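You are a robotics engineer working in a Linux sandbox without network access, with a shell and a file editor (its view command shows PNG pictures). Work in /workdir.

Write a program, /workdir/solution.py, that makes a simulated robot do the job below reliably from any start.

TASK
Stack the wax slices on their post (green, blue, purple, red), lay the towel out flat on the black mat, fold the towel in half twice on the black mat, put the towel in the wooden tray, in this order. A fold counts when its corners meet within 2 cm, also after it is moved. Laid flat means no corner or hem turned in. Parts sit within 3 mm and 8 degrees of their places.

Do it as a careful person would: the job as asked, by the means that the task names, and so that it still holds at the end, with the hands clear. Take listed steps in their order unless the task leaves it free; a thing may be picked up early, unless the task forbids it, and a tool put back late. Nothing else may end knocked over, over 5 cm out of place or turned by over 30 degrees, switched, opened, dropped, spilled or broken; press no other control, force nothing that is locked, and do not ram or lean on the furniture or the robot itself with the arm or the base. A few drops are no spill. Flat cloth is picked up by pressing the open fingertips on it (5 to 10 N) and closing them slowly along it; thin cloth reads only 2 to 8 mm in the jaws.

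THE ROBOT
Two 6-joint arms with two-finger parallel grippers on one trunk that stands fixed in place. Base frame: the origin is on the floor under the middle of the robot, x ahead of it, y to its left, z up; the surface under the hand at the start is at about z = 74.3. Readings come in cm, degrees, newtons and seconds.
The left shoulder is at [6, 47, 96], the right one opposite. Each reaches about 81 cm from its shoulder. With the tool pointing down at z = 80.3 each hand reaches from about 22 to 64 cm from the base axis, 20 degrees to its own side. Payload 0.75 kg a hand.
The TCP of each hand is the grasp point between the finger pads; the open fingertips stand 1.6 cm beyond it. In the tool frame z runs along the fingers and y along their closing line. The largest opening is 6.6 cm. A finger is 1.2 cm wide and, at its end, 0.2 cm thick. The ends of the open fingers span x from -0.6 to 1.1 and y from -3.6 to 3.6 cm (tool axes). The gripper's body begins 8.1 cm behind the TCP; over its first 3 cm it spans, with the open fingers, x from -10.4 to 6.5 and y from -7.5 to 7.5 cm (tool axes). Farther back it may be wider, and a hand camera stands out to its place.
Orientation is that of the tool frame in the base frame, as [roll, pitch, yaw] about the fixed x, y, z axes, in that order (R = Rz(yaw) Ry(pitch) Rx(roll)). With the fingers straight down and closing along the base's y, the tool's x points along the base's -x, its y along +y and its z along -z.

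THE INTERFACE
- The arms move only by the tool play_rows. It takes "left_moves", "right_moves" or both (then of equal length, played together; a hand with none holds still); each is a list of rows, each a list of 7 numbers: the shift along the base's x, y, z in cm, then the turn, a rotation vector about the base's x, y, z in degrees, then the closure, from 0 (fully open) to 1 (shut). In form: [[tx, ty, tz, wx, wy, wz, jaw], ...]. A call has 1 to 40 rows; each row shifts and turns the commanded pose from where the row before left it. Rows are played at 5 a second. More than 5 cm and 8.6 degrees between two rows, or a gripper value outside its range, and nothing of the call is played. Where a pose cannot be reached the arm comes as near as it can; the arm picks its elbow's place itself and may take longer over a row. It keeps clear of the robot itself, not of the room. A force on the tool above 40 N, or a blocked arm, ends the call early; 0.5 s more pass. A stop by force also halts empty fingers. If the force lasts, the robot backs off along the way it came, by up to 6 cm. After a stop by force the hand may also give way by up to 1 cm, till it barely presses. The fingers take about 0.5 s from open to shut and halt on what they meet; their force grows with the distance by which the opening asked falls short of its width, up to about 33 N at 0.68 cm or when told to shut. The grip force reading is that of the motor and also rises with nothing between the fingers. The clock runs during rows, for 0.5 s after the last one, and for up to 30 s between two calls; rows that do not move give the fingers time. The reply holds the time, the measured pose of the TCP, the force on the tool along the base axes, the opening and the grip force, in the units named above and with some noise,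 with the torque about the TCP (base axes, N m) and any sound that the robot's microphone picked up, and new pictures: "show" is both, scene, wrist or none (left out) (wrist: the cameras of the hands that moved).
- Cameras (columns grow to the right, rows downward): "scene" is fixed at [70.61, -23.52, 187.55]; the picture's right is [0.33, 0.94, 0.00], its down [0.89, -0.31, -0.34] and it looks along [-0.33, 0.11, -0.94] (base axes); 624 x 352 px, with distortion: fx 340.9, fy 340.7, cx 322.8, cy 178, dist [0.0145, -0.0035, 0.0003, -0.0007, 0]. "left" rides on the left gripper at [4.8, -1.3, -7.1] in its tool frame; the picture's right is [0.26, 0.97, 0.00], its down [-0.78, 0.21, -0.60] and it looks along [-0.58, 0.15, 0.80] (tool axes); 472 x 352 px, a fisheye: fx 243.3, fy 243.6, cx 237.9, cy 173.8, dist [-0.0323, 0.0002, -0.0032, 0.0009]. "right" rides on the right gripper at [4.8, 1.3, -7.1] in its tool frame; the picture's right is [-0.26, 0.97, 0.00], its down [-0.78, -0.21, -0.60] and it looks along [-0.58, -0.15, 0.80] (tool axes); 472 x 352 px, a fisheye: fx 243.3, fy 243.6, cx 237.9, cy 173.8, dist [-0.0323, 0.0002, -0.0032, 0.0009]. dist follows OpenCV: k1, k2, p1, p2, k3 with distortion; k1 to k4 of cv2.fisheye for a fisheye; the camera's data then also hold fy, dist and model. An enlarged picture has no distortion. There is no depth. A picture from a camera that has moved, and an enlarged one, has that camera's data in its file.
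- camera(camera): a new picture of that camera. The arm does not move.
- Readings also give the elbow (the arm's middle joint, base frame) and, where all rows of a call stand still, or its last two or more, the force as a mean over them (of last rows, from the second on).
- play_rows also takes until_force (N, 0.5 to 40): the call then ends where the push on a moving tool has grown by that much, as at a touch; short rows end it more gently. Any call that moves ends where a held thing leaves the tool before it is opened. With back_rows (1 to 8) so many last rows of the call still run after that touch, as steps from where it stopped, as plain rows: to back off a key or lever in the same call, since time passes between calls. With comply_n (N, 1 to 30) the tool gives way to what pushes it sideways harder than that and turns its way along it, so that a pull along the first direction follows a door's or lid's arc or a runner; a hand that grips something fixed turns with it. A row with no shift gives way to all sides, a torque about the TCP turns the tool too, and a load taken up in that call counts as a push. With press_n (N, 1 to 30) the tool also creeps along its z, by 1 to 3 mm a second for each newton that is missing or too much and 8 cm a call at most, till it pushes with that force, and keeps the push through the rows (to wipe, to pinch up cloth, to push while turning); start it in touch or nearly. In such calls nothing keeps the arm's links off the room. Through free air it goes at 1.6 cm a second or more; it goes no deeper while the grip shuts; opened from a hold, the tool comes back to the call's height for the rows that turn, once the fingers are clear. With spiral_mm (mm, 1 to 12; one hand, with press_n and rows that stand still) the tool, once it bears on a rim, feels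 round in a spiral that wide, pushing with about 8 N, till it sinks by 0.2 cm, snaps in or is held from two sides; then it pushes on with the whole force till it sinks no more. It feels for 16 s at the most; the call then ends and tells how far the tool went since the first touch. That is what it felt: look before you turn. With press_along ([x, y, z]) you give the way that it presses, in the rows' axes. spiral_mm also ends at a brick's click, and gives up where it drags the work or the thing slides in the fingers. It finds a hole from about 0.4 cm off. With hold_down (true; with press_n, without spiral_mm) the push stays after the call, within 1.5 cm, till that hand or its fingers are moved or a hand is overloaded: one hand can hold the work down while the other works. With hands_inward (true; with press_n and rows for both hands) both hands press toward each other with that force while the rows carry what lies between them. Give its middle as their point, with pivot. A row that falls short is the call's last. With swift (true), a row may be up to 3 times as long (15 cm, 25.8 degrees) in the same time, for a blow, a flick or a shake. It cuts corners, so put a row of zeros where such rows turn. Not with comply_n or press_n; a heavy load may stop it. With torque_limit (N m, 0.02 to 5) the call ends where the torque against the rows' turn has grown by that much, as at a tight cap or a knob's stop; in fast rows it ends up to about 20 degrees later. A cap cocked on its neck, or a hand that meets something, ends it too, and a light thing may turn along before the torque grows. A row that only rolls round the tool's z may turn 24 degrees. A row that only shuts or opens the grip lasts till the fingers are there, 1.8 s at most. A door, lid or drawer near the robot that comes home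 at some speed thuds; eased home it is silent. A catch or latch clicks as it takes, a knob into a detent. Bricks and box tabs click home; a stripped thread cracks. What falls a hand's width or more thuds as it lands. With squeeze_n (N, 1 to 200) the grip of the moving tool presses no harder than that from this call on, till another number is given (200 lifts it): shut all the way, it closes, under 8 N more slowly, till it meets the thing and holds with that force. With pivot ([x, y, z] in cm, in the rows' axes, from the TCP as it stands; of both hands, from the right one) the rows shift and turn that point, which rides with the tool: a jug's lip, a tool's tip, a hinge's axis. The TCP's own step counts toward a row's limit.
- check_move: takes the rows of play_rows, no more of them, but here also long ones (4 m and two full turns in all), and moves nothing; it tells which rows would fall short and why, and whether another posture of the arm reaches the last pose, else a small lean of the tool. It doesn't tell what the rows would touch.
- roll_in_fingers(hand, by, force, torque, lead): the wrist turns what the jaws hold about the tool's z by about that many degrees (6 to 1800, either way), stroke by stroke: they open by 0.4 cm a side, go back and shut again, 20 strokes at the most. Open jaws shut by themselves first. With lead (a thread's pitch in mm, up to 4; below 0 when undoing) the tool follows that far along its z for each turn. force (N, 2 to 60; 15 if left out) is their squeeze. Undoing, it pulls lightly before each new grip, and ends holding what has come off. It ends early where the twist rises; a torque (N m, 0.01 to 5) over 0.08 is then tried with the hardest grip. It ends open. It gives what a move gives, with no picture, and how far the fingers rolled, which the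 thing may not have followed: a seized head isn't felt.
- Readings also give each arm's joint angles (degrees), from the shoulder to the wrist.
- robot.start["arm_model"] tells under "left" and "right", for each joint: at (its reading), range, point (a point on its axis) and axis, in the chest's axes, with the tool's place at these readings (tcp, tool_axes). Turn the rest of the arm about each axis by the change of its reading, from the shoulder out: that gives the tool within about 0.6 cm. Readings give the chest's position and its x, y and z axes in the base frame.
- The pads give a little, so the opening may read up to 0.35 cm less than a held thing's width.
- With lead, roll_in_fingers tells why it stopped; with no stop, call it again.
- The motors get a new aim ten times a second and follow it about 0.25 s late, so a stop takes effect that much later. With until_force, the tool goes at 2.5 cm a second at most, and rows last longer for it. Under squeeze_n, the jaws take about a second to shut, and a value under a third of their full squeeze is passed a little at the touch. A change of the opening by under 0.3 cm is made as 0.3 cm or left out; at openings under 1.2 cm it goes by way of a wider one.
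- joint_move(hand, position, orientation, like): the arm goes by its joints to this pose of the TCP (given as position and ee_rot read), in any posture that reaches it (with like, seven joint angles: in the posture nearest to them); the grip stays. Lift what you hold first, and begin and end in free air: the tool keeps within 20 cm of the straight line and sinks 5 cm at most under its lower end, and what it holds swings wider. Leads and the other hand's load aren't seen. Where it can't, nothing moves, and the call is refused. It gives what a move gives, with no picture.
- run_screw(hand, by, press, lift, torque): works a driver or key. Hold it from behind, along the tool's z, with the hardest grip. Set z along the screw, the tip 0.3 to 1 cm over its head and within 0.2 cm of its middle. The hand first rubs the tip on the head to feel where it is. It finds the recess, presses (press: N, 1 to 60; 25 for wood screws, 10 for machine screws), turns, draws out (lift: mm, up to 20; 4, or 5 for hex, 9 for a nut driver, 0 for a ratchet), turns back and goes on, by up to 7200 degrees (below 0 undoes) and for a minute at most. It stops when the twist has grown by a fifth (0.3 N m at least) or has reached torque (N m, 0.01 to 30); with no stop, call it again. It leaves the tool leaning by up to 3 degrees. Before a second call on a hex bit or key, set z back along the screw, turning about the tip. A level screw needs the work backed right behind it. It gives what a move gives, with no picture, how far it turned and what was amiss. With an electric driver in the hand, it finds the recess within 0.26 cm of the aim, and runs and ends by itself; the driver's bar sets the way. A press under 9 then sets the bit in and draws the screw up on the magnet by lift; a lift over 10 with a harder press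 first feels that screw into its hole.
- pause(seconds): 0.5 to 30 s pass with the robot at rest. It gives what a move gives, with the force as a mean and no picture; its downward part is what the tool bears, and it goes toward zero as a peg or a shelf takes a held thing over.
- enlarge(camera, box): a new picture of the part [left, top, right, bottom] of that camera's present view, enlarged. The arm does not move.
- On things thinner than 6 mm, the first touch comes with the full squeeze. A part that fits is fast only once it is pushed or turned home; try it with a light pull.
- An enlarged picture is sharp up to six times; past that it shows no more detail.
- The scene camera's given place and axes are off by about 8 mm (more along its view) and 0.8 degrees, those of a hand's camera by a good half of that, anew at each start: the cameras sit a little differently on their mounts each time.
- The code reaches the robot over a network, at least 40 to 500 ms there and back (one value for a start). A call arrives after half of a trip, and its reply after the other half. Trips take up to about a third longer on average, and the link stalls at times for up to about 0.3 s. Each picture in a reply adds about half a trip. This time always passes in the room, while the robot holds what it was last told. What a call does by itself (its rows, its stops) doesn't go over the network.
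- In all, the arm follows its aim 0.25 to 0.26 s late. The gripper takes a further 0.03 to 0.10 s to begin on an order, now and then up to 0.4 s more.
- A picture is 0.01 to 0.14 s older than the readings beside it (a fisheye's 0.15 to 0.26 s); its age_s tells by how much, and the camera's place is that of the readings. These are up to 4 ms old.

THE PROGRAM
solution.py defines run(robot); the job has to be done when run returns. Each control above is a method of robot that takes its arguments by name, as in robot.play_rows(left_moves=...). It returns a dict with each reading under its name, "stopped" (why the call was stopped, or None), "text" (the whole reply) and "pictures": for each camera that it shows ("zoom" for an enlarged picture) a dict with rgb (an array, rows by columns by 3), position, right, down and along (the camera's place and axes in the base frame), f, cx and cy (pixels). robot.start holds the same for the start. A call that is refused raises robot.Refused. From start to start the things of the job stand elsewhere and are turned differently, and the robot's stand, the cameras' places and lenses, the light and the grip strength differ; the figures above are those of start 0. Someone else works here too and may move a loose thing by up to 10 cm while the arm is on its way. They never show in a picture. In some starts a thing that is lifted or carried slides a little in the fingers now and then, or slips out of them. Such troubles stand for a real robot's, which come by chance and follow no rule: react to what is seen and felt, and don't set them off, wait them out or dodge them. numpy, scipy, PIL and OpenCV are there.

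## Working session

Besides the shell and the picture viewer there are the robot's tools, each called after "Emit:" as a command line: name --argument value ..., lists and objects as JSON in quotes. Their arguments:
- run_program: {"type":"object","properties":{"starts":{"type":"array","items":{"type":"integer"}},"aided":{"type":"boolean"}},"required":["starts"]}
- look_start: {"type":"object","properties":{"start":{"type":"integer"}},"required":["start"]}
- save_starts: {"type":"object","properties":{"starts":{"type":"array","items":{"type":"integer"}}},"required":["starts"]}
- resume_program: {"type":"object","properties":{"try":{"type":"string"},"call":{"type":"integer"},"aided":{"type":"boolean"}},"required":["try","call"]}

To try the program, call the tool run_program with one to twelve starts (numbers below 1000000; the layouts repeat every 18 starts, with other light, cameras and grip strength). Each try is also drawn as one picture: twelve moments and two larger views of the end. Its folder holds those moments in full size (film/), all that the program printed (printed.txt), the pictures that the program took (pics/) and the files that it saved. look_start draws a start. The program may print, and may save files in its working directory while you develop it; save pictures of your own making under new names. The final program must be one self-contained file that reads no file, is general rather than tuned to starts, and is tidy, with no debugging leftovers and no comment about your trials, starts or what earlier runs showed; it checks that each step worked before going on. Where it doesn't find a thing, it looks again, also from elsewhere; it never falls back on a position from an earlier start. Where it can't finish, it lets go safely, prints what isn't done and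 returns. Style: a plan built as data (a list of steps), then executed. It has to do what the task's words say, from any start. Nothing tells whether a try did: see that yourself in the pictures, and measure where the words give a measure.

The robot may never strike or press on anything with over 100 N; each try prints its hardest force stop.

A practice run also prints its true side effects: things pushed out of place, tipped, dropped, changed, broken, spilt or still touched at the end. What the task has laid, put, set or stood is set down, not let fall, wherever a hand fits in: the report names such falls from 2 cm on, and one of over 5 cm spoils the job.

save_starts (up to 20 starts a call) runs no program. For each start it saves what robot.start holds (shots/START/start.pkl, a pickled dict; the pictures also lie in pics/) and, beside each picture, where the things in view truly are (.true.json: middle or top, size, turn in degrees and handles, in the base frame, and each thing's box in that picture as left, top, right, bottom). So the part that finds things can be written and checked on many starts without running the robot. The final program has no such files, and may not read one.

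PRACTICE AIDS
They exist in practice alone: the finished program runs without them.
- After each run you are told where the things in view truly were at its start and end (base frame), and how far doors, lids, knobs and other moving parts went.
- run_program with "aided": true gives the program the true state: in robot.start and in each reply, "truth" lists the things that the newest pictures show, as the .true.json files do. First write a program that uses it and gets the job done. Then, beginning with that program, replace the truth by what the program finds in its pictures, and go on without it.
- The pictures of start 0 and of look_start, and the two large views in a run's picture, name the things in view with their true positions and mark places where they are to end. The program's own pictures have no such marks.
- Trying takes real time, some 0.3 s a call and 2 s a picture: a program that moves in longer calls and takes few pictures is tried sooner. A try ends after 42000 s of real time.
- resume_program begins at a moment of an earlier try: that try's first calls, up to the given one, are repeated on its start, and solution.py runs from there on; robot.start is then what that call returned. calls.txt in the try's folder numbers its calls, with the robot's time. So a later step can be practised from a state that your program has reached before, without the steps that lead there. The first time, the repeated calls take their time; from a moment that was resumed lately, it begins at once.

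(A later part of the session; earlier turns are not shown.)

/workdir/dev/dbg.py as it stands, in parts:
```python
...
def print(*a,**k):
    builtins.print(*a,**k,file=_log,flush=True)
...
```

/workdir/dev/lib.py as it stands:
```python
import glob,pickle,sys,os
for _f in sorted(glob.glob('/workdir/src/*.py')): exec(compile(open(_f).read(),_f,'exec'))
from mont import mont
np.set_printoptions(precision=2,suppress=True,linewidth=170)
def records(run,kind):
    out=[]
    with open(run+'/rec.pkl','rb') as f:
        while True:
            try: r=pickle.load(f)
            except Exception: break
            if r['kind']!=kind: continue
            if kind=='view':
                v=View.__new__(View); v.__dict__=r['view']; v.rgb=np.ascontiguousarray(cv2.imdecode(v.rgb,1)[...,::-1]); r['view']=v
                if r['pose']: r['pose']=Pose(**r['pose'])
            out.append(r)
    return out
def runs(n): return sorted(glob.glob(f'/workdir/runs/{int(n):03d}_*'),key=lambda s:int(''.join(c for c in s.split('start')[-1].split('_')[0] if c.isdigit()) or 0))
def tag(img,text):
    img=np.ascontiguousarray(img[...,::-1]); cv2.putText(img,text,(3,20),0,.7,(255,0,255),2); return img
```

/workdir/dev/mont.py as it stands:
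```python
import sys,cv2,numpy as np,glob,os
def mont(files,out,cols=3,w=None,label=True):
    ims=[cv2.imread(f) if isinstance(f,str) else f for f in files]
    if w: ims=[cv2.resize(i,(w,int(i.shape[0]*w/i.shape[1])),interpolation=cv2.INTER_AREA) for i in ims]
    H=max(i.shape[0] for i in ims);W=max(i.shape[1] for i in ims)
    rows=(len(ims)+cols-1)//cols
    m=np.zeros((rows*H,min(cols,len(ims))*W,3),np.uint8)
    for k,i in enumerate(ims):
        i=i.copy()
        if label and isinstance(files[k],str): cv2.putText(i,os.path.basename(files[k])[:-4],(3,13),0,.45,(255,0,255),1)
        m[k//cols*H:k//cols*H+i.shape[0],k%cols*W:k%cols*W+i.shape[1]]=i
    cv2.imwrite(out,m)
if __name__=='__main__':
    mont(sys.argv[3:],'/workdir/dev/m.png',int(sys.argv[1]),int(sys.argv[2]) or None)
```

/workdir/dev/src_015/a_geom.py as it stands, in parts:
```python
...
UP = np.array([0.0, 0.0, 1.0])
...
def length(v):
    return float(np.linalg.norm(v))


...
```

Emit:
run_program --starts '[18,19,20,21,22,23,24,25,26,27,28,29]' --aided true

```text
start 18: the program ran to its end; ended at 445 s after 278 calls; force stops 2, the hardest at 46 N; side effects: none; picture: runs/015_start18/film.png
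truly, at the start (base frame, cm): stepped ring post middle [26.9, 22.3, 78.7], turned 158.0 degrees; wax ring slice middle [36.7, 22.1, 74.6], turned -35.0 degrees; wax ring slice middle [36.1, 31.9, 74.6], turned -65.0 degrees; wax ring slice middle [40.1, 39.3, 74.6], turned 171.0 degrees; wax ring slice middle [28.0, 38.2, 74.6], turned -97.0 degrees; towel middle [58.0, 34.2, 76.0], its own corners [[52.7, 45.3, 78.3], [48.8, 29.0, 79.6], [64.9, 23.2, 78.2], [69.0, 41.7, 74.7]], 38% lying open; black mat top [48.5, -5.0, 74.3], turned -90.0 degrees; wooden tray top [48.5, -46.0, 74.5], turned -98.0 degrees; washing tub middle [58.2, 34.2, 76.5], turned -101.0 degrees
truly, at the end (base frame, cm): stepped ring post middle [24.4, 24.6, 78.7], turned 165.0 degrees; wax ring slice middle [34.1, 11.4, 74.9], turned -67.0 degrees; wax ring slice middle [36.1, 31.9, 74.6], turned -65.0 degrees; wax ring slice middle [40.1, 39.3, 74.6], turned 171.0 degrees; wax ring slice middle [28.0, 38.2, 74.6], turned -97.0 degrees; towel middle [58.0, 34.2, 76.0], its own corners [[52.7, 45.3, 78.3], [48.8, 29.0, 79.6], [64.9, 23.2, 78.2], [69.0, 41.7, 74.7]], 38% lying open; black mat top [48.5, -5.0, 74.3], turned -90.0 degrees; wooden tray top [48.5, -46.0, 74.5], turned -98.0 degrees; wooden tray middle [48.5, -46.0, 75.2], turned -98.0 degrees; red tape gun middle [44.9, 78.5, 76.9], turned 10.0 degrees

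start 19: the program ran to its end; ended at 492 s after 320 calls; force stops 0; side effects: none; picture: runs/015_start19/film.png
truly, at the start (base frame, cm): stepped ring post middle [40.6, 28.2, 78.7], turned 93.0 degrees; wax ring slice middle [38.7, 52.4, 74.6], turned 159.0 degrees; wax ring slice middle [34.0, 38.8, 74.6], turned -140.0 degrees; wax ring slice middle [35.9, 46.5, 74.6], turned 55.0 degrees; wax ring slice middle [42.6, 42.0, 74.6], turned 164.0 degrees; towel middle [65.2, 38.6, 76.0], its own corners [[54.7, 45.0, 78.3], [60.4, 29.2, 79.6], [77.0, 33.1, 78.2], [70.4, 50.8, 74.7]], 38% lying open; black mat top [53.5, 0.0, 74.3], turned -90.0 degrees; wooden tray top [47.7, -40.9, 74.5], turned -100.0 degrees
truly, at the end (base frame, cm): stepped ring post middle [39.7, 28.7, 78.7], turned 92.0 degrees; wax ring slice middle [39.7, 28.7, 76.1], turned 128.0 degrees; wax ring slice middle [39.7, 28.7, 77.9], turned -164.0 degrees; wax ring slice middle [39.7, 28.7, 79.7], turned 19.0 degrees; wax ring slice middle [39.7, 28.7, 81.5], turned 138.0 degrees; towel middle [45.5, -40.5, 75.8], its own corners [[40.1, -31.5, 75.3], [38.8, -32.0, 74.8], [38.5, -32.3, 76.2], [40.2, -31.4, 75.9]], 28% lying open; black mat top [53.5, 0.0, 74.3], turned -90.0 degrees; wooden tray top [47.7, -40.9, 74.5], turned -100.0 degrees; wooden tray middle [47.7, -40.9, 75.2], turned -100.0 degrees

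start 20: the program ran to its end; ended at 717 s after 479 calls; force stops 0; side effects: none; picture: runs/015_start20/film.png
truly, at the start (base frame, cm): stepped ring post middle [38.9, 26.3, 78.7], turned 0.0 degrees; wax ring slice middle [45.3, 42.4, 74.6], turned 171.0 degrees; wax ring slice middle [39.1, 48.8, 74.6], turned 129.0 degrees; wax ring slice middle [30.4, 25.7, 74.6], turned -126.0 degrees; wax ring slice middle [39.8, 34.8, 74.6], turned 164.0 degrees; towel middle [62.5, 30.8, 76.0], its own corners [[55.5, 40.9, 78.3], [54.2, 24.2, 79.6], [70.9, 20.9, 78.2], [72.3, 39.8, 74.7]], 38% lying open; black mat top [53.5, -5.0, 74.3], turned -90.0 degrees; wooden tray top [50.4, -45.8, 74.5], turned -95.0 degrees; washing tub middle [62.7, 30.8, 76.5], turned -93.0 degrees
truly, at the end (base frame, cm): stepped ring post middle [36.0, 28.7, 78.7], turned -2.0 degrees; wax ring slice middle [36.0, 28.7, 76.1], turned 131.0 degrees; wax ring slice middle [36.0, 28.7, 77.9], turned 76.0 degrees; wax ring slice middle [36.0, 28.8, 79.7], turned 14.0 degrees; wax ring slice middle [36.0, 28.7, 81.5], turned 77.0 degrees; towel middle [48.7, -45.8, 75.8], its own corners [[42.6, -36.9, 75.3], [42.8, -37.1, 74.8], [41.2, -38.3, 75.6], [43.0, -36.7, 75.8]], 29% lying open; black mat top [53.5, -5.0, 74.3], turned -90.0 degrees; wooden tray top [50.4, -46.3, 74.5], turned -95.0 degrees; wooden tray middle [50.4, -46.3, 75.2], turned -95.0 degrees; red tape gun middle [49.9, 78.5, 76.9], turned 10.0 degrees

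start 21: the program ran to its end; ended at 1295 s after 989 calls; force stops 0; side effects: none; picture: runs/015_start21/film.png
truly, at the start (base frame, cm): stepped ring post middle [32.0, 20.3, 78.7], turned -123.0 degrees; wax ring slice middle [38.8, 35.0, 74.6], turned -143.0 degrees; wax ring slice middle [27.4, 40.7, 74.6], turned -116.0 degrees; wax ring slice middle [30.6, 34.8, 74.6], turned -62.0 degrees; wax ring slice middle [34.6, 29.0, 74.6], turned 113.0 degrees; towel middle [55.2, 28.1, 76.0], its own corners [[49.0, 38.7, 78.3], [46.4, 22.2, 79.6], [62.8, 17.6, 78.2], [65.6, 36.4, 74.7]], 38% lying open; black mat top [48.5, -10.0, 74.3], turned -90.0 degrees; wooden tray top [40.7, -48.4, 74.5], turned -76.0 degrees; washing tub middle [55.4, 28.1, 76.5], turned -97.0 degrees
truly, at the end (base frame, cm): stepped ring post middle [26.6, 27.2, 78.7], turned -119.0 degrees; wax ring slice middle [26.6, 27.2, 76.1], turned -167.0 degrees; wax ring slice middle [26.6, 27.2, 77.9], turned -148.0 degrees; wax ring slice middle [33.5, 6.5, 74.9], turned -101.0 degrees; wax ring slice middle [34.6, 29.0, 74.6], turned 113.0 degrees; towel middle [55.2, 28.1, 76.0], its own corners [[49.0, 38.7, 78.3], [46.4, 22.2, 79.6], [62.8, 17.6, 78.2], [65.6, 36.4, 74.7]], 38% lying open; black mat top [48.5, -10.0, 74.3], turned -90.0 degrees; wooden tray top [40.7, -48.4, 74.5], turned -76.0 degrees; wooden tray middle [40.7, -48.4, 75.2], turned -76.0 degrees; red tape gun middle [44.9, 73.5, 76.9], turned 10.0 degrees

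start 22: the program ran to its end; ended at 649 s after 503 calls; force stops 0; side effects: none; picture: runs/015_start22/film.png
truly, at the start (base frame, cm): stepped ring post middle [40.0, 40.4, 78.7], turned -20.0 degrees; wax ring slice middle [43.8, 26.2, 74.6], turned 172.0 degrees; wax ring slice middle [38.8, 30.9, 74.6], turned 81.0 degrees; wax ring slice middle [45.0, 51.4, 74.6], turned 156.0 degrees; wax ring slice middle [36.3, 51.6, 74.6], turned -17.0 degrees; towel middle [61.9, 37.8, 76.0], its own corners [[57.5, 49.3, 78.3], [52.3, 33.4, 79.6], [67.8, 26.2, 78.2], [73.5, 44.3, 74.7]], 38% lying open; black mat top [53.5, 0.0, 74.3], turned -90.0 degrees; wooden tray top [46.9, -40.7, 74.5], turned -82.0 degrees; washing tub middle [62.1, 37.8, 76.5], turned -106.0 degrees
truly, at the end (base frame, cm): stepped ring post middle [35.2, 41.7, 78.7], turned -20.0 degrees; wax ring slice middle [35.2, 41.7, 81.5], turned -32.0 degrees; towel middle [45.3, -42.1, 75.7], its own corners [[37.0, -35.3, 74.9], [37.5, -34.9, 75.4], [37.8, -33.8, 75.8], [37.9, -35.1, 76.9]], 28% lying open; black mat top [53.5, 0.0, 74.3], turned -90.0 degrees; wooden tray top [47.0, -41.1, 74.5], turned -82.0 degrees; wooden tray middle [47.0, -41.1, 75.2], turned -82.0 degrees; red tape gun middle [49.9, 83.5, 76.9], turned 10.0 degrees

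start 23: the program ran to its end; ended at 495 s after 302 calls; force stops 0; side effects: none; picture: runs/015_start23/film.png
truly, at the start (base frame, cm): stepped ring post middle [41.0, 26.3, 78.7], turned -98.0 degrees; wax ring slice middle [41.2, 39.4, 74.6], turned 124.0 degrees; wax ring slice middle [35.3, 46.8, 74.6], turned -45.0 degrees; wax ring slice middle [32.5, 24.0, 74.6], turned -74.0 degrees; wax ring slice middle [34.5, 34.7, 74.6], turned -5.0 degrees; towel middle [61.3, 33.6, 76.0], its own corners [[53.0, 42.6, 78.3], [54.1, 25.9, 79.6], [71.1, 25.0, 78.2], [69.7, 43.9, 74.7]], 38% lying open; black mat top [53.5, -5.0, 74.3], turned -90.0 degrees; wooden tray top [45.5, -45.2, 74.5], turned -105.0 degrees; washing tub middle [61.5, 33.6, 76.5], turned -84.0 degrees
truly, at the end (base frame, cm): stepped ring post middle [41.3, 26.0, 78.7], turned -97.0 degrees; wax ring slice middle [41.3, 26.0, 76.1], turned 106.0 degrees; wax ring slice middle [41.2, 26.0, 77.9], turned -75.0 degrees; wax ring slice middle [41.3, 26.0, 79.7], turned 45.0 degrees; wax ring slice middle [41.2, 26.0, 81.5], turned -127.0 degrees; towel middle [42.9, -45.2, 75.8], its own corners [[37.4, -35.4, 74.8], [38.5, -35.1, 75.4], [39.0, -34.9, 75.9], [38.2, -36.0, 76.7]], 28% lying open; black mat top [53.5, -5.0, 74.3], turned -90.0 degrees; wooden tray top [45.5, -45.3, 74.5], turned -105.0 degrees; wooden tray middle [45.5, -45.3, 75.2], turned -105.0 degrees; red tape gun middle [49.9, 78.5, 76.9], turned 10.0 degrees

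start 24: the program ran to its end; ended at 285 s after 193 calls; force stops 0; side effects: none; picture: runs/015_start24/film.png
truly, at the start (base frame, cm): stepped ring post middle [34.8, 27.1, 78.7], turned -86.0 degrees; wax ring slice middle [38.7, 43.4, 74.6], turned 118.0 degrees; wax ring slice middle [30.4, 45.9, 74.6], turned -50.0 degrees; wax ring slice middle [38.3, 37.3, 74.6], turned 42.0 degrees; wax ring slice middle [26.5, 22.1, 74.6], turned 29.0 degrees; towel middle [54.8, 32.9, 76.0], its own corners [[47.0, 42.4, 78.3], [47.1, 25.6, 79.6], [64.0, 23.7, 78.2], [63.8, 42.7, 74.7]], 38% lying open; black mat top [48.5, -5.0, 74.3], turned -90.0 degrees; wooden tray top [46.3, -43.2, 74.5], turned -86.0 degrees; washing tub middle [55.0, 32.9, 76.5], turned -88.0 degrees
truly, at the end (base frame, cm): stepped ring post middle [34.0, 27.6, 78.7], turned -89.0 degrees; wax ring slice middle [34.0, 27.6, 76.1], turned 89.0 degrees; wax ring slice middle [29.2, 4.7, 74.9], turned -97.0 degrees; wax ring slice middle [38.3, 37.3, 74.6], turned 42.0 degrees; wax ring slice middle [26.5, 22.1, 74.6], turned 29.0 degrees; towel middle [54.8, 32.9, 76.0], its own corners [[47.0, 42.4, 78.3], [47.1, 25.6, 79.6], [64.0, 23.7, 78.2], [63.8, 42.7, 74.7]], 38% lying open; black mat top [48.5, -5.0, 74.3], turned -90.0 degrees; wooden tray top [46.3, -43.2, 74.5], turned -86.0 degrees; wooden tray middle [46.3, -43.2, 75.2], turned -86.0 degrees; red tape gun middle [44.9, 78.5, 76.9], turned 10.0 degrees

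start 25: the program ran to its end; ended at 1087 s after 734 calls; force stops 0; side effects: none; picture: runs/015_start25/film.png
truly, at the start (base frame, cm): stepped ring post middle [28.7, 19.1, 78.7], turned -78.0 degrees; wax ring slice middle [34.4, 41.5, 74.6], turned 149.0 degrees; wax ring slice middle [37.3, 30.6, 74.6], turned -170.0 degrees; wax ring slice middle [31.5, 33.7, 74.6], turned -9.0 degrees; wax ring slice middle [39.7, 22.0, 74.6], turned -68.0 degrees; towel middle [56.2, 27.8, 76.0], its own corners [[50.4, 38.6, 78.3], [47.3, 22.2, 79.6], [63.5, 17.1, 78.2], [66.9, 35.7, 74.7]], 38% lying open; black mat top [48.5, -10.0, 74.3], turned -90.0 degrees; wooden tray top [53.3, -49.6, 74.5], turned -71.0 degrees; washing tub middle [56.4, 27.8, 76.5], turned -99.0 degrees
truly, at the end (base frame, cm): stepped ring post middle [27.7, 21.3, 78.7], turned -83.0 degrees; wax ring slice middle [27.7, 21.3, 81.5], turned -125.0 degrees; towel middle [50.9, -49.6, 75.8], its own corners [[40.9, -44.8, 75.2], [41.3, -45.5, 74.8], [42.5, -44.1, 76.9], [41.9, -44.0, 76.5]], 28% lying open; black mat top [48.5, -10.0, 74.3], turned -90.0 degrees; wooden tray top [53.4, -49.8, 74.5], turned -71.0 degrees; red tape gun middle [44.9, 73.5, 76.9], turned 10.0 degrees; wooden tray middle [53.4, -49.8, 75.2], turned -71.0 degrees

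start 26: the program ran to its end; ended at 537 s after 384 calls; force stops 3, the hardest at 51 N; side effects: none; picture: runs/015_start26/film.png
truly, at the start (base frame, cm): stepped ring post middle [34.1, 28.8, 78.7], turned -85.0 degrees; wax ring slice middle [28.9, 42.5, 74.6], turned 179.0 degrees; wax ring slice middle [38.4, 51.4, 74.6], turned 84.0 degrees; wax ring slice middle [34.7, 40.7, 74.6], turned -142.0 degrees; wax ring slice middle [30.6, 50.2, 74.6], turned 107.0 degrees; towel middle [54.2, 36.4, 76.0], its own corners [[45.7, 45.3, 78.3], [47.1, 28.6, 79.6], [64.2, 28.0, 78.2], [62.4, 46.9, 74.7]], 38% lying open; black mat top [48.5, 0.0, 74.3], turned -90.0 degrees; wooden tray top [43.8, -38.3, 74.5], turned -90.0 degrees; washing tub middle [54.4, 36.4, 76.5], turned -83.0 degrees
truly, at the end (base frame, cm): stepped ring post middle [30.4, 31.5, 78.7], turned -89.0 degrees; wax ring slice middle [30.5, 31.5, 76.1], turned 161.0 degrees; wax ring slice middle [33.7, 16.8, 74.9], turned 21.0 degrees; wax ring slice middle [32.0, 16.5, 75.7], turned 88.0 degrees; wax ring slice middle [30.6, 50.2, 74.6], turned 107.0 degrees; towel middle [54.2, 36.4, 76.0], its own corners [[45.7, 45.3, 78.3], [47.1, 28.6, 79.6], [64.2, 28.0, 78.2], [62.4, 46.9, 74.7]], 38% lying open; black mat top [48.5, 0.0, 74.3], turned -90.0 degrees; wooden tray top [43.8, -38.3, 74.5], turned -90.0 degrees; wooden tray middle [43.8, -38.3, 75.2], turned -90.0 degrees; red tape gun middle [44.9, 83.5, 76.9], turned 10.0 degrees; washing tub middle [54.4, 36.4, 76.5], turned -83.0 degrees

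start 27: the program ran to its end; ended at 683 s after 483 calls; force stops 0; side effects: none; picture: runs/015_start27/film.png
truly, at the start (base frame, cm): stepped ring post middle [30.8, 18.9, 78.7], turned -132.0 degrees; wax ring slice middle [38.1, 30.1, 74.6], turned -156.0 degrees; wax ring slice middle [30.9, 28.8, 74.6], turned 58.0 degrees; wax ring slice middle [34.5, 39.4, 74.6], turned 14.0 degrees; wax ring slice middle [27.7, 34.8, 74.6], turned 117.0 degrees; towel middle [55.3, 30.0, 76.0], its own corners [[49.2, 40.7, 78.3], [46.4, 24.2, 79.6], [62.8, 19.4, 78.2], [65.8, 38.1, 74.7]], 38% lying open; black mat top [48.5, -10.0, 74.3], turned -90.0 degrees; wooden tray top [46.7, -50.5, 74.5], turned -104.0 degrees; washing tub middle [55.5, 30.0, 76.5], turned -98.0 degrees
truly, at the end (base frame, cm): stepped ring post middle [29.3, 20.4, 78.7], turned -131.0 degrees; wax ring slice middle [29.3, 20.3, 76.1], turned 176.0 degrees; wax ring slice middle [29.3, 20.3, 77.9], turned -62.0 degrees; wax ring slice middle [29.3, 20.3, 79.7], turned -23.0 degrees; wax ring slice middle [29.3, 20.4, 81.5], turned 97.0 degrees; towel middle [43.9, -49.1, 75.8], its own corners [[40.2, -38.9, 75.1], [38.1, -39.7, 75.2], [36.1, -41.8, 76.8], [38.2, -39.9, 75.9]], 29% lying open; black mat top [48.5, -10.0, 74.3], turned -90.0 degrees; wooden tray top [46.7, -50.6, 74.5], turned -104.0 degrees; wooden tray middle [46.7, -50.6, 75.2], turned -104.0 degrees; red tape gun middle [44.9, 73.5, 76.9], turned 10.0 degrees

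start 28: the program ran to its end; ended at 806 s after 625 calls; force stops 0; side effects: none; picture: runs/015_start28/film.png
truly, at the start (base frame, cm): stepped ring post middle [29.2, 25.4, 78.7], turned -85.0 degrees; wax ring slice middle [38.6, 33.3, 74.6], turned 136.0 degrees; wax ring slice middle [34.9, 17.5, 74.6], turned -54.0 degrees; wax ring slice middle [29.0, 41.6, 74.6], turned 6.0 degrees; wax ring slice middle [29.2, 33.3, 74.6], turned -96.0 degrees; towel middle [55.4, 30.4, 76.0], its own corners [[51.7, 42.1, 78.3], [45.6, 26.5, 79.6], [60.7, 18.5, 78.2], [67.4, 36.2, 74.7]], 38% lying open; black mat top [48.5, -10.0, 74.3], turned -90.0 degrees; wooden tray top [40.3, -49.1, 74.5], turned -82.0 degrees; washing tub middle [55.6, 30.3, 76.5], turned -109.0 degrees
truly, at the end (base frame, cm): stepped ring post middle [23.7, 32.9, 78.7], turned -77.0 degrees; wax ring slice middle [23.8, 32.9, 76.1], turned 126.0 degrees; wax ring slice middle [33.3, 6.9, 74.9], turned -72.0 degrees; wax ring slice middle [33.3, 6.7, 76.1], turned -32.0 degrees; wax ring slice middle [29.2, 33.3, 74.6], turned -96.0 degrees; towel middle [55.4, 30.4, 76.0], its own corners [[51.7, 42.1, 78.3], [45.6, 26.5, 79.6], [60.7, 18.5, 78.2], [67.4, 36.2, 74.7]], 38% lying open; black mat top [48.5, -10.0, 74.3], turned -90.0 degrees; wooden tray top [40.3, -49.1, 74.5], turned -82.0 degrees; wooden tray middle [40.3, -49.1, 75.2], turned -82.0 degrees; red tape gun middle [44.9, 73.5, 76.9], turned 10.0 degrees
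truly, parts that move: white carton right bottom flap turns from 90 (shut) to 0 (open) degrees: -0 at the start, -0 to -0 on the way, -0 at the end

start 29: the program ran to its end; ended at 634 s after 388 calls; force stops 0; side effects: none; picture: runs/015_start29/film.png
truly, at the start (base frame, cm): stepped ring post middle [45.0, 28.4, 78.7], turned -83.0 degrees; wax ring slice middle [49.3, 47.6, 74.6], turned 131.0 degrees; wax ring slice middle [41.1, 38.4, 74.6], turned 164.0 degrees; wax ring slice middle [38.9, 48.8, 74.6], turned 139.0 degrees; wax ring slice middle [46.8, 40.9, 74.6], turned -125.0 degrees; towel middle [67.8, 37.3, 76.0], its own corners [[59.1, 46.0, 78.3], [60.8, 29.3, 79.6], [77.9, 29.1, 78.2], [75.7, 47.9, 74.7]], 38% lying open; black mat top [58.5, 0.0, 74.3], turned -90.0 degrees; wooden tray top [56.6, -41.0, 74.5], turned -77.0 degrees
truly, at the end (base frame, cm): stepped ring post middle [46.8, 27.6, 78.7], turned -84.0 degrees; wax ring slice middle [46.7, 27.6, 81.5], turned -134.0 degrees; towel middle [55.7, -42.1, 75.8], its own corners [[48.8, -34.1, 74.8], [46.1, -36.0, 75.0], [46.8, -34.3, 75.2], [49.1, -36.8, 76.5]], 29% lying open; black mat top [58.5, 0.0, 74.3], turned -90.0 degrees; wooden tray top [56.7, -41.2, 74.5], turned -77.0 degrees; wooden tray middle [56.7, -41.2, 75.2], turned -77.0 degrees; red tape gun middle [54.9, 83.5, 76.9], turned 10.0 degrees
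```

```bash
cd /workdir; grep -n -m1 "STEP stack the green" runs/015_start18/log.txt; sed -n '/STEP stack the green/,$p' runs/015_start18/log.txt | grep -v " view " | cut -c1-215 | head -60; cat dev/t_ring.py
```

```text
39:STEP stack the green slice
STEP stack the green slice
  #24 t=39.8 rt=96 l n=9 at [34.08 35.98 96.41] f=-23 l=0 err [-0.22  0.38 -0.13  0.09  0.49  0.73] F [-5.8  3.  -2.1] op 6.59 gf 0.2  
  #26 t=42.7 rt=103 l n=7 at [36.98 22.69 84.01] f=-23 l=0 err [ 0.11  0.08  0.22 -0.46 -0.08  0.06] F [ 0.1 -0.2  2.7] op 5.22 gf 0.1  
  #28 t=44.9 rt=108 l n=4 at [37.08 22.71 76.62] f=-23 l=1 err [ 0.16  0.06 -0.08 -0.05 -0.57 -0.09] F [ 1.8 -0.2  2.6] op 5.22 gf 0.1  
PRE green 2.4 [36.99 22.65 74.01] [37.08 22.66 76.6 ]
  #30 t=46.7 rt=112 l n=2 at [36.75 22.71 75.23] f=-23 l=0 err [-0.24  0.06 -0.07  0.04  0.38  0.33] F [-1.1  0.8  3.2] op 5.22 gf 0.0  
PRE green 1.0 [36.99 22.71 73.94] [36.75 22.77 75.16]
  #32 t=48.5 rt=117 l n=2 at [36.79 22.73 74.3 ] f=-23 l=0 err [-0.21  0.02 -0.    0.05  0.3  -0.04] F [-1.8  1.2  4.8] op 5.18 gf 0.1  
PRE green 0 [37.01 22.67 73.98] [36.79 22.72 74.29]
  #34 t=51.4 rt=126 l n=2 at [36.75 22.6  74.31] f=-23 l=0 err [-0.05 -0.13  0.01  0.16 -0.15 -0.01] F [-3.9  2.5  3.4] op 2.74 gf 16.1 {'squeeze_n': 18} 
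  #35 t=54.4 rt=136 l n=11 at [27.26 22.58 87.2 ] f=-49 l=0 err [ 0.16  0.06 -0.31  0.35  0.3   0.63] F [ 5.  -4.3 -1.4] op 2.74 gf 16.4  
SEE green [27.5  22.51 86.85] [27.17 22.71 73.79] [ 0.33 -0.21 13.06]
  #37 t=56.4 rt=143 l n=3 at [27.05 22.67 85.38] f=-49 l=1 err [ 0.14 -0.11  0.64 -0.62 -0.57 -0.15] F [ 2.1 -1.3  2.9] op 2.74 gf 16.9  
SEE green [27.28 22.6  85.05] [27.17 22.7  73.8 ] [ 0.11 -0.1  11.25]
  #39 t=58.2 rt=149 l n=2 at [26.93 22.81 84.62] f=-49 l=0 err [-0.02  0.06 -0.1   0.13  0.09 -0.35] F [-0.2  0.4  1.9] op 2.74 gf 16.4  
SEE green [27.18 22.74 84.25] [27.19 22.71 73.8 ] [-0.02  0.03 10.46]
  #41 t=60.9 rt=158 l n=6 at [26.94 22.75 82.46] f=-49 l=0 err [-0.01 -0.02  0.06 -0.06 -0.12 -0.2 ] F [ 1.3 -0.8  2.6] op 2.74 gf 15.9 {'until_force': 9} 
SEE green [27.17 22.67 82.11] [27.19 22.72 73.85] [-0.02 -0.05  8.26]
  #43 t=63.5 rt=167 l n=6 at [26.8  22.63 80.27] f=-49 l=1 err [-0.12 -0.16  0.01 -0.48  0.15  0.31] F [-0.3 -1.8  2.8] op 2.74 gf 16.2 {'until_force': 9} 
SEE green [27.02 22.6  80.02] [27.19 22.72 73.87] [-0.17 -0.12  6.15]
  #45 t=66.2 rt=175 l n=6 at [26.95 22.73 78.07] f=-49 l=0 err [-0.02 -0.04 -0.01  0.16  0.27 -0.16] F [ 0.6 -1.7  3. ] op 2.74 gf 17.5 {'until_force': 9} 
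SEE green [27.12 22.71 77.86] [27.2  22.71 73.85] [-0.08 -0.    4.01]
  #47 t=68.8 rt=186 l n=6 at [27.03 22.77 75.75] f=-49 l=0 err [-0.01  0.05 -0.09  0.02  0.14 -0.01] F [ 0.3 -0.8  3. ] op 2.74 gf 16.8 {'until_force': 9} 
SEE green None [27.18 22.69 73.89] None
  #49 t=71.9 rt=197 l n=8 at [26.85 23.19 86.81] f=-49 l=2 err [-0.36  0.49 -0.7   1.4   0.83  0.12] F [-0.3  1.4 -3.6] op 2.74 gf 16.4  
SEE green [27.1  23.07 86.19] [26.91 23.08 73.78] [ 0.19 -0.01 12.41]
  #51 t=73.9 rt=205 l n=3 at [26.98 22.78 85.75] f=-49 l=2 err [ 0.35 -0.37  0.76 -1.24 -0.96  0.26] F [ 0.9 -1.9  2.1] op 2.74 gf 16.5  
SEE green [27.21 22.73 85.19] [26.93 23.06 73.8 ] [ 0.28 -0.33 11.39]
  #53 t=75.8 rt=212 l n=2 at [26.76 23.04 85.06] f=-49 l=0 err [ 0.04 -0.05  0.12 -0.21  0.   -0.25] F [ 0.3 -0.6  2.1] op 2.74 gf 16.0  
SEE green [26.95 22.96 84.45] [26.91 23.07 73.78] [ 0.05 -0.11 10.67]
  #55 t=78.4 rt=223 l n=6 at [26.79 23.24 82.74] f=-49 l=1 err [ 0.12  0.12 -0.1   0.51  0.17  0.09] F [-0.5  1.   2.1] op 2.74 gf 15.4 {'until_force': 9} 
SEE green [27.02 23.15 82.11] [26.93 23.07 73.82] [0.09 0.08 8.29]
  #57 t=81.1 rt=232 l n=6 at [26.8  23.03 80.52] f=-49 l=0 err [ 0.13 -0.1   0.02 -0.39 -0.2   0.06] F [ 1.  -1.2  2.7] op 2.74 gf 16.4 {'until_force': 9} 
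SEE green [27.01 22.96 79.97] [26.93 23.08 73.85] [ 0.09 -0.12  6.13]
  #59 t=83.7 rt=242 l n=6 at [26.71 23.14 78.48] f=-49 l=0 err [ 0.    0.01  0.18 -0.19  0.04  0.08] F [ 0.8 -0.6  2.5] op 2.74 gf 16.6 {'until_force': 9} 
SEE green [26.92 23.07 78.  ] [26.95 23.07 73.87] [-0.03  0.01  4.13]
  #61 t=86.4 rt=251 l n=6 at [26.7  23.17 76.2 ] f=-49 l=0 err [-0.03  0.08 -0.08 -0.17  0.05  0.02] F [ 1.5 -0.7  1.8] op 2.74 gf 16.8 {'until_force': 9} 
SEE green None [26.86 23.09 73.89] None
  #63 t=89.5 rt=262 l n=8 at [26.37 23.56 86.54] f=-49 l=2 err [-0.5   0.47 -0.97  1.31  1.05  0.28] F [-1.1  0.1 -4. ] op 2.74 gf 16.3  
SEE green [26.63 23.47 85.88] [26.55 23.54 73.77] [ 0.08 -0.06 12.11]
  #65 t=91.5 rt=269 l n=3 at [26.78 23.14 85.9 ] f=-49 l=1 err [ 0.5  -0.48  0.91 -0.83 -0.79  0.2 ] F [ 0.5 -1.   3.2] op 2.74 gf 16.0  
SEE green [26.99 23.1  85.33] [26.56 23.55 73.81] [ 0.42 -0.45 11.52]
  #67 t=93.4 rt=276 l n=2 at [26.37 23.59 85.06] f=-49 l=0 err [ 0.03 -0.    0.07 -0.07 -0.13 -0.24] F [-0.1  0.7  1.7] op 2.74 gf 15.0  
SEE green [26.59 23.53 84.45] [26.57 23.54 73.81] [ 0.02 -0.02 10.64]
  #69 t=96.0 rt=284 l n=6 at [26.29 23.68 82.84] f=-49 l=0 err [-0.03  0.09  0.01 -0.12 -0.2   0.07] F [ 1.  -0.2  3.2] op 2.74 gf 15.9 {'until_force': 9} 
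SEE green [26.52 23.57 82.19] [26.56 23.53 73.82] [-0.04  0.05  8.38]
  #71 t=98.6 rt=292 l n=6 at [26.37 23.59 80.67] f=-49 l=0 err [0.04 0.   0.08 0.15 0.11 0.1 ] F [-0.6 -1.3  2.5] op 2.74 gf 15.9 {'until_force': 9} 
SEE green [26.61 23.51 80.1 ] [26.58 23.55 73.86] [ 0.03 -0.04  6.25]
  #73 t=101.3 rt=301 l n=6 at [26.36 23.58 78.43] f=-49 l=0 err [ 0.03 -0.04 -0.05 -0.05  0.05 -0.03] F [ 0.1 -0.3  2.5] op 2.74 gf 16.9 {'until_force': 9} 
SEE green [26.55 23.52 77.92] [26.58 23.52 73.88] [-0.04  0.    4.05]
  #75 t=104.0 rt=311 l n=6 at [26.4  23.55 76.17] f=-49 l=0 err [ 0.03 -0.01 -0.04 -0.19 -0.06  0.06] F [ 0.3 -0.7  2. ] op 2.74 gf 16.7 {'until_force': 9} 
SEE green [26.65 23.5  75.95] [26.54 23.55 73.87] [ 0.11 -0.05  2.08]
  #77 t=106.1 rt=321 l n=4 at [26.41 23.56 75.9 ] f=-49 l=0 err [ 0.13 -0.06  0.86 -0.21 -0.04  0.01] F [ 0.1 -1.4 -1.2] op 2.74 gf 16.6 {'until_force': 9} ["stopped in row 3 (left hand): the force on the tool chang
SEE green None [26.58 23.54 73.89] None
  #79 t=109.2 rt=332 l n=8 at [26.26 23.8  86.99] f=-49 l=1 err [-0.33  0.26 -0.52  0.82  0.83  0.11] F [-0.6  0.8 -4.8] op 2.74 gf 16.6  
SEE green [26.46 23.7  86.5 ] [26.42 23.68 73.77] [ 0.04  0.03 12.73]
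  #81 t=111.2 rt=339 l n=3 at [26.72 23.33 85.79] f=-49 l=2 err [ 0.53 -0.39  0.95 -1.18 -1.   -0.11] F [ 0.2 -1.3  3.7] op 2.74 gf 17.2  
SEE green [26.86 23.27 85.36] [26.4  23.67 73.8 ] [ 0.46 -0.4  11.55]
  #83 t=113.1 rt=345 l n=2 at [26.35 23.73 84.81] f=-48 l=0 err [ 0.12  0.06 -0.04  0.13 -0.18  0.43] F [ 0.9 -0.5  3. ] op 2.74 gf 17.2  
SEE green [26.54 23.68 84.31] [26.43 23.69 73.8 ] [ 0.1  -0.01 10.52]
from lib import *
import re,collections
E=collections.defaultdict(list)
for r in runs(14):
    if r.endswith('10'): continue
    V={x['n']:x for x in records(r,'view')}
    for l in open(r+'/log.txt').read().split('\n'):
        if m:=re.search(r' view (\d+)',l): n=int(m[1])
        if l.startswith('STEP'): k=[w.colour for w in SLICES].index(l.split()[1])
        if l.startswith('PRE'):
            x=V[n]; t=np.array(l.split('[')[1].split(']')[0].split(),float)-[0,0,.6]; s=fit_slice(x['view'],SLICES[k],t)
            if s is None: print('NONE pre',r,n)
            else: E['pre',k].append(s-t)
        if l.startswith('SEE'):
            x=V[n]; t=np.array(l.split('ring-post [')[1].split(']')[0].split(),float)-[0,0,.62]; lab=l.split()[1][:4]
            f=fit_post(x['view'],np.array(x['truth']['stepped ring post']['centre'])-[0,0,4.7]); s=fit_slice(x['view'],SLICES[k],x['pose'].place-.1*UP)
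            if s is None or f is None: print('NONE',r[-7:],x['n'],lab,k,s,f); continue
            E[dict(high='tip',spir='down',wigg='down').get(lab,lab),k].append((s-f-t)@x['pose'].axes)
for k,v in sorted(E.items()): v=np.array(v); print(k,len(v),np.median(v,0),v.std(0),np.abs(v-np.median(v,0)).max(0)[:3])
```

```bash
cd /workdir/dev; cat > t_see.py <<'EOF'
from lib import *
import re,collections
D=[]
for r in runs(sys.argv[1]):
    V={x['n']:x for x in records(r,'view')}; c=collections.Counter()
    for l in open(r+'/log.txt').read().split('\n'):
        if m:=re.search(r' view (\d+)',l): n=int(m[1])
        if l.startswith(('SEE','PRE','SEAT')) and n in V:
            x=V[n]; kind,col=l.split()[:2]; bad='None' in l
            what=kind+' '+col+(' ring' if l.split()[2]=='None' else ' post' if kind=='SEE' else '') if bad else kind
            c[what]+=1
            if c[what]<=(4 if bad else 24): D.append(dict(run=r[-2:],n=n,kind=kind,col=col,bad=bad,what=what,view=x['view'].__dict__,pose=x['pose'].__dict__,truth={k:x['truth'][k] for k in ('rings','stepped ring post')}))
    print(r[-2:],dict(c))
pickle.dump(D,open('see.pkl','wb'))
seen=set(); F=[]
for d in D:
    if d['bad'] and (d['run'],d['what']) not in seen:
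        seen.add((d['run'],d['what'])); im=d['view']['rgb']; k=230/max(im.shape); F.append(tag(cv2.resize(im,None,fx=k,fy=k,interpolation=cv2.INTER_AREA),f"{d['run']}:{d['n']} {d['what'][:5]} {d['what'][-4:]}"))
mont(F[:24],'m.png',6)
EOF
python3 -W ignore t_see.py 15
```

```text
18 {'PRE': 15, 'SEE': 62, 'SEE green ring': 5, 'SEE green post': 13, 'PRE green': 1}
19 {'PRE green': 1, 'PRE': 12, 'SEE': 47, 'SEE green ring': 1, 'SEAT': 4, 'SEE purple ring': 1}
20 {'PRE': 18, 'SEE': 119, 'SEE green ring': 2, 'SEAT': 5, 'SEE purple ring': 2}
21 {'PRE': 27, 'SEE': 418, 'SEE green ring': 4, 'SEAT': 3, 'SEAT green': 4}
22 {'PRE': 21, 'SEE': 111, 'SEE green ring': 1, 'SEAT': 4, 'SEE blue ring': 1, 'SEE purple ring': 10, 'SEE red ring': 4}
23 {'PRE': 12, 'SEE': 29, 'SEAT': 4, 'PRE red': 1}
24 {'PRE': 6, 'SEE': 42, 'SEAT': 2, 'SEAT green': 1, 'SEE blue ring': 3, 'PRE blue': 1}
25 {'PRE': 21, 'SEE': 250, 'SEAT': 4, 'SEE purple ring': 1}
26 {'PRE': 23, 'SEE': 107, 'SEE green ring': 4, 'SEAT': 2, 'SEE purple ring': 12, 'PRE purple': 3}
27 {'PRE': 18, 'SEE': 132, 'SEE green ring': 7, 'SEAT': 4}
28 {'PRE': 27, 'SEE': 202, 'SEE green ring': 3, 'SEAT': 2, 'SEE blue ring': 7, 'SEE purple ring': 10, 'SEE purple post': 14}
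29 {'PRE': 12, 'SEE': 59, 'SEAT': 4}
```

View /workdir/dev/m.png

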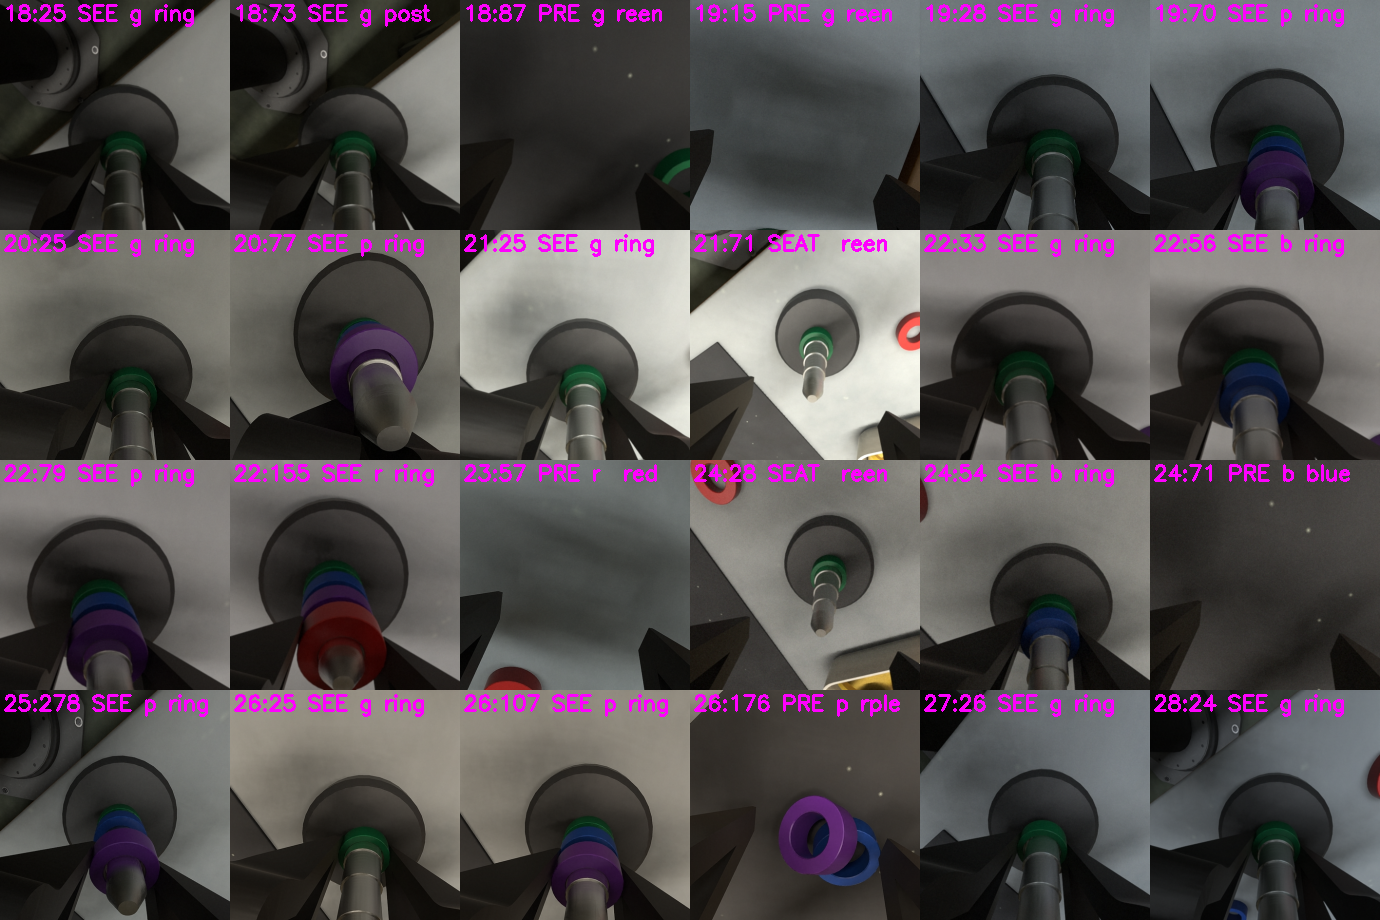

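```bash
cd /workdir/dev; cat > t_see2.py <<'EOF'
from lib import *
import re,collections
for r in runs(sys.argv[1]):
    if len(sys.argv)>2 and r[-2:] not in sys.argv[2].split(','): continue
    V={x['n']:x for x in records(r,'view')}; out=[]; k=0; steps=0
    for l in open(r+'/log.txt').read().split('\n'):
        if m:=re.search(r' view (\d+)',l): n=int(m[1])
        if l.startswith('STEP stack'):
            col=l.split()[3]; k=0; steps+=1; out.append('\n  '+col)
        if l.startswith('SEE') and n in V:
            k+=1
            if k>11: continue
            x=V[n]; p=np.array(x['truth']['stepped ring post']['centre'])-[0,0,4.72]
            t=min((np.array(o['centre']) for o in x['truth']['rings']),key=lambda c:length(c-x['pose'].place-.3*UP))-.6*UP-p
            z='N' if 'None' in l else '%.1f'%float(l.split('[')[-1].strip(' ]').split()[2])
            out.append(f"{t[2]:.1f}/{z}/{x['pose'].place[2]-74.3:.1f}")
        if l.startswith('SEAT'): out.append('SEAT'+l.split(None,2)[2])
        if 'press_n\': 3' in l and k<11: out.append('~')
        if l.startswith('STEP lay') or steps>5: break
    print(r[-2:],*out)
EOF
python3 -W ignore t_see2.py 15 20,21,25,26,28,29
```

```text
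20 
  green 12.8/12.8/12.8 11.0/11.0/10.9 10.6/10.6/10.5 8.5/8.5/8.4 6.3/6.3/6.2 4.1/4.1/4.0 2.9/3.0/2.8 ~ 1.6/N/1.4 11.2/11.2/11.0 10.8/10.9/10.7 10.5/10.5/10.3 SEAT1.5 [ 0.42 -0.18  1.27] 
  blue 12.9/13.1/13.0 10.9/11.1/10.9 10.3/10.5/10.4 10.3/10.5/10.4 10.3/10.5/10.3 10.4/10.5/10.4 10.4/10.6/10.4 8.7/8.8/8.8 6.5/6.5/6.5 4.4/4.5/4.4 3.3/3.4/3.2 SEAT3.3 [ 0.48 -0.2   3.07] 
  purple 13.0/13.1/12.9 10.9/11.1/10.9 10.5/10.6/10.4 10.5/10.6/10.4 8.2/8.3/8.2 6.9/7.0/6.6 ~ 6.0/6.1/5.7 5.1/5.7/4.6 ~ 5.1/5.7/4.5 5.1/5.7/4.4 ~ 5.1/5.7/4.2 
  purple SEAT5.1 [ 0.57 -0.27  4.88] 12.3/12.4/12.3 11.0/11.2/10.9 10.9/11.1/10.9 10.5/10.6/10.4 8.4/8.5/8.3 6.9/6.9/6.6 6.7/6.7/6.4 ~ 5.4/5.7/5.0 5.1/5.7/4.6 ~ 5.1/5.7/4.6 5.1/5.8/4.4 
  purple 12.6/12.7/12.5 10.9/11.0/10.7 10.8/10.9/10.7 10.2/10.4/10.2 10.3/10.4/10.2 10.4/10.5/10.3 8.7/8.8/8.6 6.9/7.1/6.8 6.9/7.0/6.7 ~ 5.2/5.7/5.1 5.1/5.2/4.9 SEAT5.1 [ 0.36 -0.15  5.2 ] 
  red
21 
  green 12.8/12.9/12.8 11.0/11.2/10.9 10.3/10.5/10.3 8.2/8.3/8.1 6.0/6.0/5.9 3.7/3.9/3.7 1.5/2.0/1.5 1.5/N/1.5 12.6/12.6/12.5 11.7/11.8/11.6 10.4/10.6/10.3 
  green 12.4/12.5/12.3 10.8/10.9/10.7 10.7/10.9/10.6 8.7/8.8/8.6 6.4/6.5/6.4 4.2/4.4/4.2 2.1/2.2/2.0 1.5/2.0/1.4 ~ 1.5/2.0/1.4 SEAT1.5 [ 0.66 -0.47  0.85] SEAT3.3 None SEAT5.1 None SEAT6.8999999999999995 None SEAT8.7 None SEAT1.5 [ 0.2  -0.    1.75] 
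  blue 12.6/12.8/12.6 10.8/11.1/10.8 10.3/10.6/10.3 10.2/10.4/10.1 8.2/8.4/8.2 5.8/6.0/5.8 3.7/3.8/3.7 3.3/3.9/3.3 ~ 3.3/3.9/3.3 3.3/3.9/3.3 ~ 3.3/3.9/3.3 SEAT3.3 [ 0.34 -0.25  3.3 ] 
  purple 12.9/13.1/12.8 10.7/11.0/10.6 10.2/10.5/10.2 8.1/8.3/8.1 6.9/7.1/6.8 ~ 6.9/7.1/6.7 5.3/5.7/5.2 5.2/5.8/5.0 ~ 5.1/5.7/4.9 5.1/5.8/4.8 ~ 5.1/5.8/4.8 
  purple 12.5/12.7/12.4 11.1/11.4/11.0 9.0/9.2/8.9 6.8/7.1/6.7 5.1/5.7/5.0 ~ 5.1/5.8/5.0 5.1/5.7/4.9 ~ 5.1/5.8/4.9 5.1/5.8/4.9 ~ 5.1/5.8/4.9 5.1/5.8/4.9 
  purple
25 
  green 12.8/12.9/12.8 11.0/11.0/11.0 10.5/10.6/10.5 8.3/8.3/8.3 6.1/6.1/6.1 3.9/4.0/3.9 2.8/3.0/2.9 ~ 1.6/1.8/1.6 SEAT1.5 [ 0.31 -0.23  1.42] 
  blue 12.8/13.0/12.9 10.9/11.1/11.0 10.3/10.5/10.5 8.2/8.3/8.4 6.0/6.2/6.2 5.1/5.2/5.2 ~ 5.1/5.3/5.1 5.1/5.2/5.1 ~ 3.3/3.8/3.4 3.3/3.8/3.2 ~ 3.3/3.8/3.2 SEAT3.3 [ 0.34 -0.25  3.24] 
  purple 12.9/13.0/12.8 10.8/11.0/10.7 10.4/10.6/10.3 8.2/8.3/8.1 6.0/6.2/5.9 5.1/5.7/5.0 ~ 5.1/5.7/5.0 5.1/5.7/5.0 ~ 5.1/5.7/5.1 5.1/5.7/5.0 ~ 5.1/5.7/5.0 
  purple 12.7/12.9/12.6 10.9/11.1/10.8 8.9/9.1/8.8 6.9/7.1/6.8 5.1/5.7/5.0 ~ 5.1/5.8/5.0 5.1/5.7/5.0 ~ 5.1/5.7/5.0 5.1/5.7/5.0 ~ 5.1/5.8/5.0 5.1/5.7/5.0 
  purple 12.4/12.6/12.3 10.9/11.1/10.8 10.5/10.7/10.3 10.3/10.5/10.2 10.4/10.5/10.2 10.4/10.6/10.3 8.5/8.7/8.4 6.9/7.1/6.8 6.9/7.1/6.8 ~ 6.5/6.6/6.4 5.1/5.7/5.0 
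  purple
26 
  green 12.7/12.7/12.6 11.0/11.0/10.9 10.5/10.6/10.4 8.4/8.5/8.3 6.1/6.1/6.0 3.8/3.9/3.7 1.7/2.2/1.7 1.5/N/1.4 12.7/12.7/12.6 11.5/11.6/11.4 10.5/10.6/10.4 
  green 12.4/12.5/12.3 11.0/11.1/10.9 10.7/10.8/10.6 8.6/8.6/8.5 6.5/6.5/6.4 4.4/4.5/4.3 3.0/3.2/2.9 ~ 1.5/2.0/1.4 1.5/2.0/1.4 SEAT1.5 [ 0.57 -0.27  0.93] 
  blue 12.8/12.9/12.7 10.9/11.1/10.7 10.4/10.6/10.3 10.3/10.5/10.2 8.3/8.4/8.2 6.1/6.2/6.0 3.8/4.0/3.7 3.3/3.8/3.2 ~ 3.3/3.8/3.2 3.3/3.8/3.2 ~ 3.3/3.8/3.1 SEAT3.3 [ 0.44 -0.22  3.17] 
  purple 13.0/13.2/12.9 10.9/11.1/10.8 10.3/10.5/10.2 8.1/8.2/8.0 6.9/7.0/6.8 ~ 5.1/5.8/5.0 5.1/5.8/4.8 ~ 5.1/5.7/4.8 5.1/5.8/4.7 ~ 5.1/5.8/4.7 5.1/5.8/4.5 
  purple 12.8/N/12.7 12.9/N/12.8 12.9/N/12.7 12.9/N/12.8 
  purple
28 
  green 12.8/12.9/12.7 10.9/11.0/10.8 10.5/10.6/10.4 8.3/8.4/8.2 6.0/6.1/5.9 3.9/4.0/3.8 1.6/N/1.5 12.4/12.4/12.3 11.2/11.3/11.1 10.8/10.9/10.7 10.3/10.4/10.2 SEAT1.5 [ 0.36 -0.26  1.3 ] 
  blue 12.7/12.9/12.8 10.9/11.2/11.0 10.0/10.2/10.1 10.2/10.4/10.3 10.3/10.5/10.3 8.7/8.6/8.8 6.6/6.5/6.6 5.1/5.3/5.0 ~ 5.1/5.2/5.0 5.1/5.3/4.7 ~ 5.1/5.2/4.7 
  blue 13.1/13.3/13.0 11.0/11.3/10.9 10.2/10.4/10.1 8.0/8.2/7.9 5.8/6.0/5.7 3.6/3.9/3.5 3.3/4.0/3.1 ~ 3.3/3.9/3.1 3.3/3.9/3.1 ~ 3.3/3.9/3.1 3.3/N/2.9 SEAT3.3 [ 0.29 -0.22  3.39] 
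  purple 12.6/12.8/12.6 10.8/11.1/10.8 10.3/10.6/10.3 10.2/10.4/10.2 10.2/10.4/10.2 10.2/10.4/10.2 10.2/10.4/10.3 8.8/9.0/8.9 6.8/6.9/6.8 5.1/5.8/4.9 ~ 5.1/5.8/4.9 
  purple 13.2/13.5/13.0 10.8/11.2/10.6 10.0/10.3/9.8 10.1/10.3/9.9 10.2/10.6/10.0 8.5/8.7/8.3 6.3/7.7/6.1 ~ 5.1/6.5/4.9 5.1/N/4.6 13.3/13.5/12.8 11.2/11.6/10.7 
  purple
29 
  green 13.1/13.2/13.0 11.0/11.1/10.8 10.5/10.5/10.3 8.3/8.3/8.2 6.2/6.2/6.1 4.0/4.1/3.9 1.9/2.2/1.7 1.5/1.5/1.3 SEAT1.5 [ 0.38 -0.13  1.32] 
  blue 12.6/12.8/12.6 10.9/11.1/10.9 10.4/10.5/10.4 8.2/8.3/8.2 5.9/6.0/5.9 5.1/5.2/5.1 ~ 3.3/3.8/3.2 3.3/3.9/3.2 ~ 3.3/3.9/3.2 3.3/3.8/3.2 ~ 3.3/3.9/3.2 SEAT3.3 [ 0.37 -0.15  3.29] 
  purple 12.7/12.8/12.6 10.9/11.1/10.9 10.4/10.6/10.4 10.3/10.4/10.2 10.2/10.4/10.3 10.2/10.4/10.3 8.8/8.9/8.7 6.9/7.0/6.9 6.9/7.0/6.8 ~ 6.9/7.0/6.7 6.0/6.2/5.9 SEAT5.1 [ 0.38 -0.14  5.17] 
  red 13.0/13.2/13.0 10.8/11.0/10.8 10.3/10.5/10.3 8.3/8.4/8.3 6.9/7.0/6.9 SEAT6.9 [-0.14 -0.03  7.24]
```

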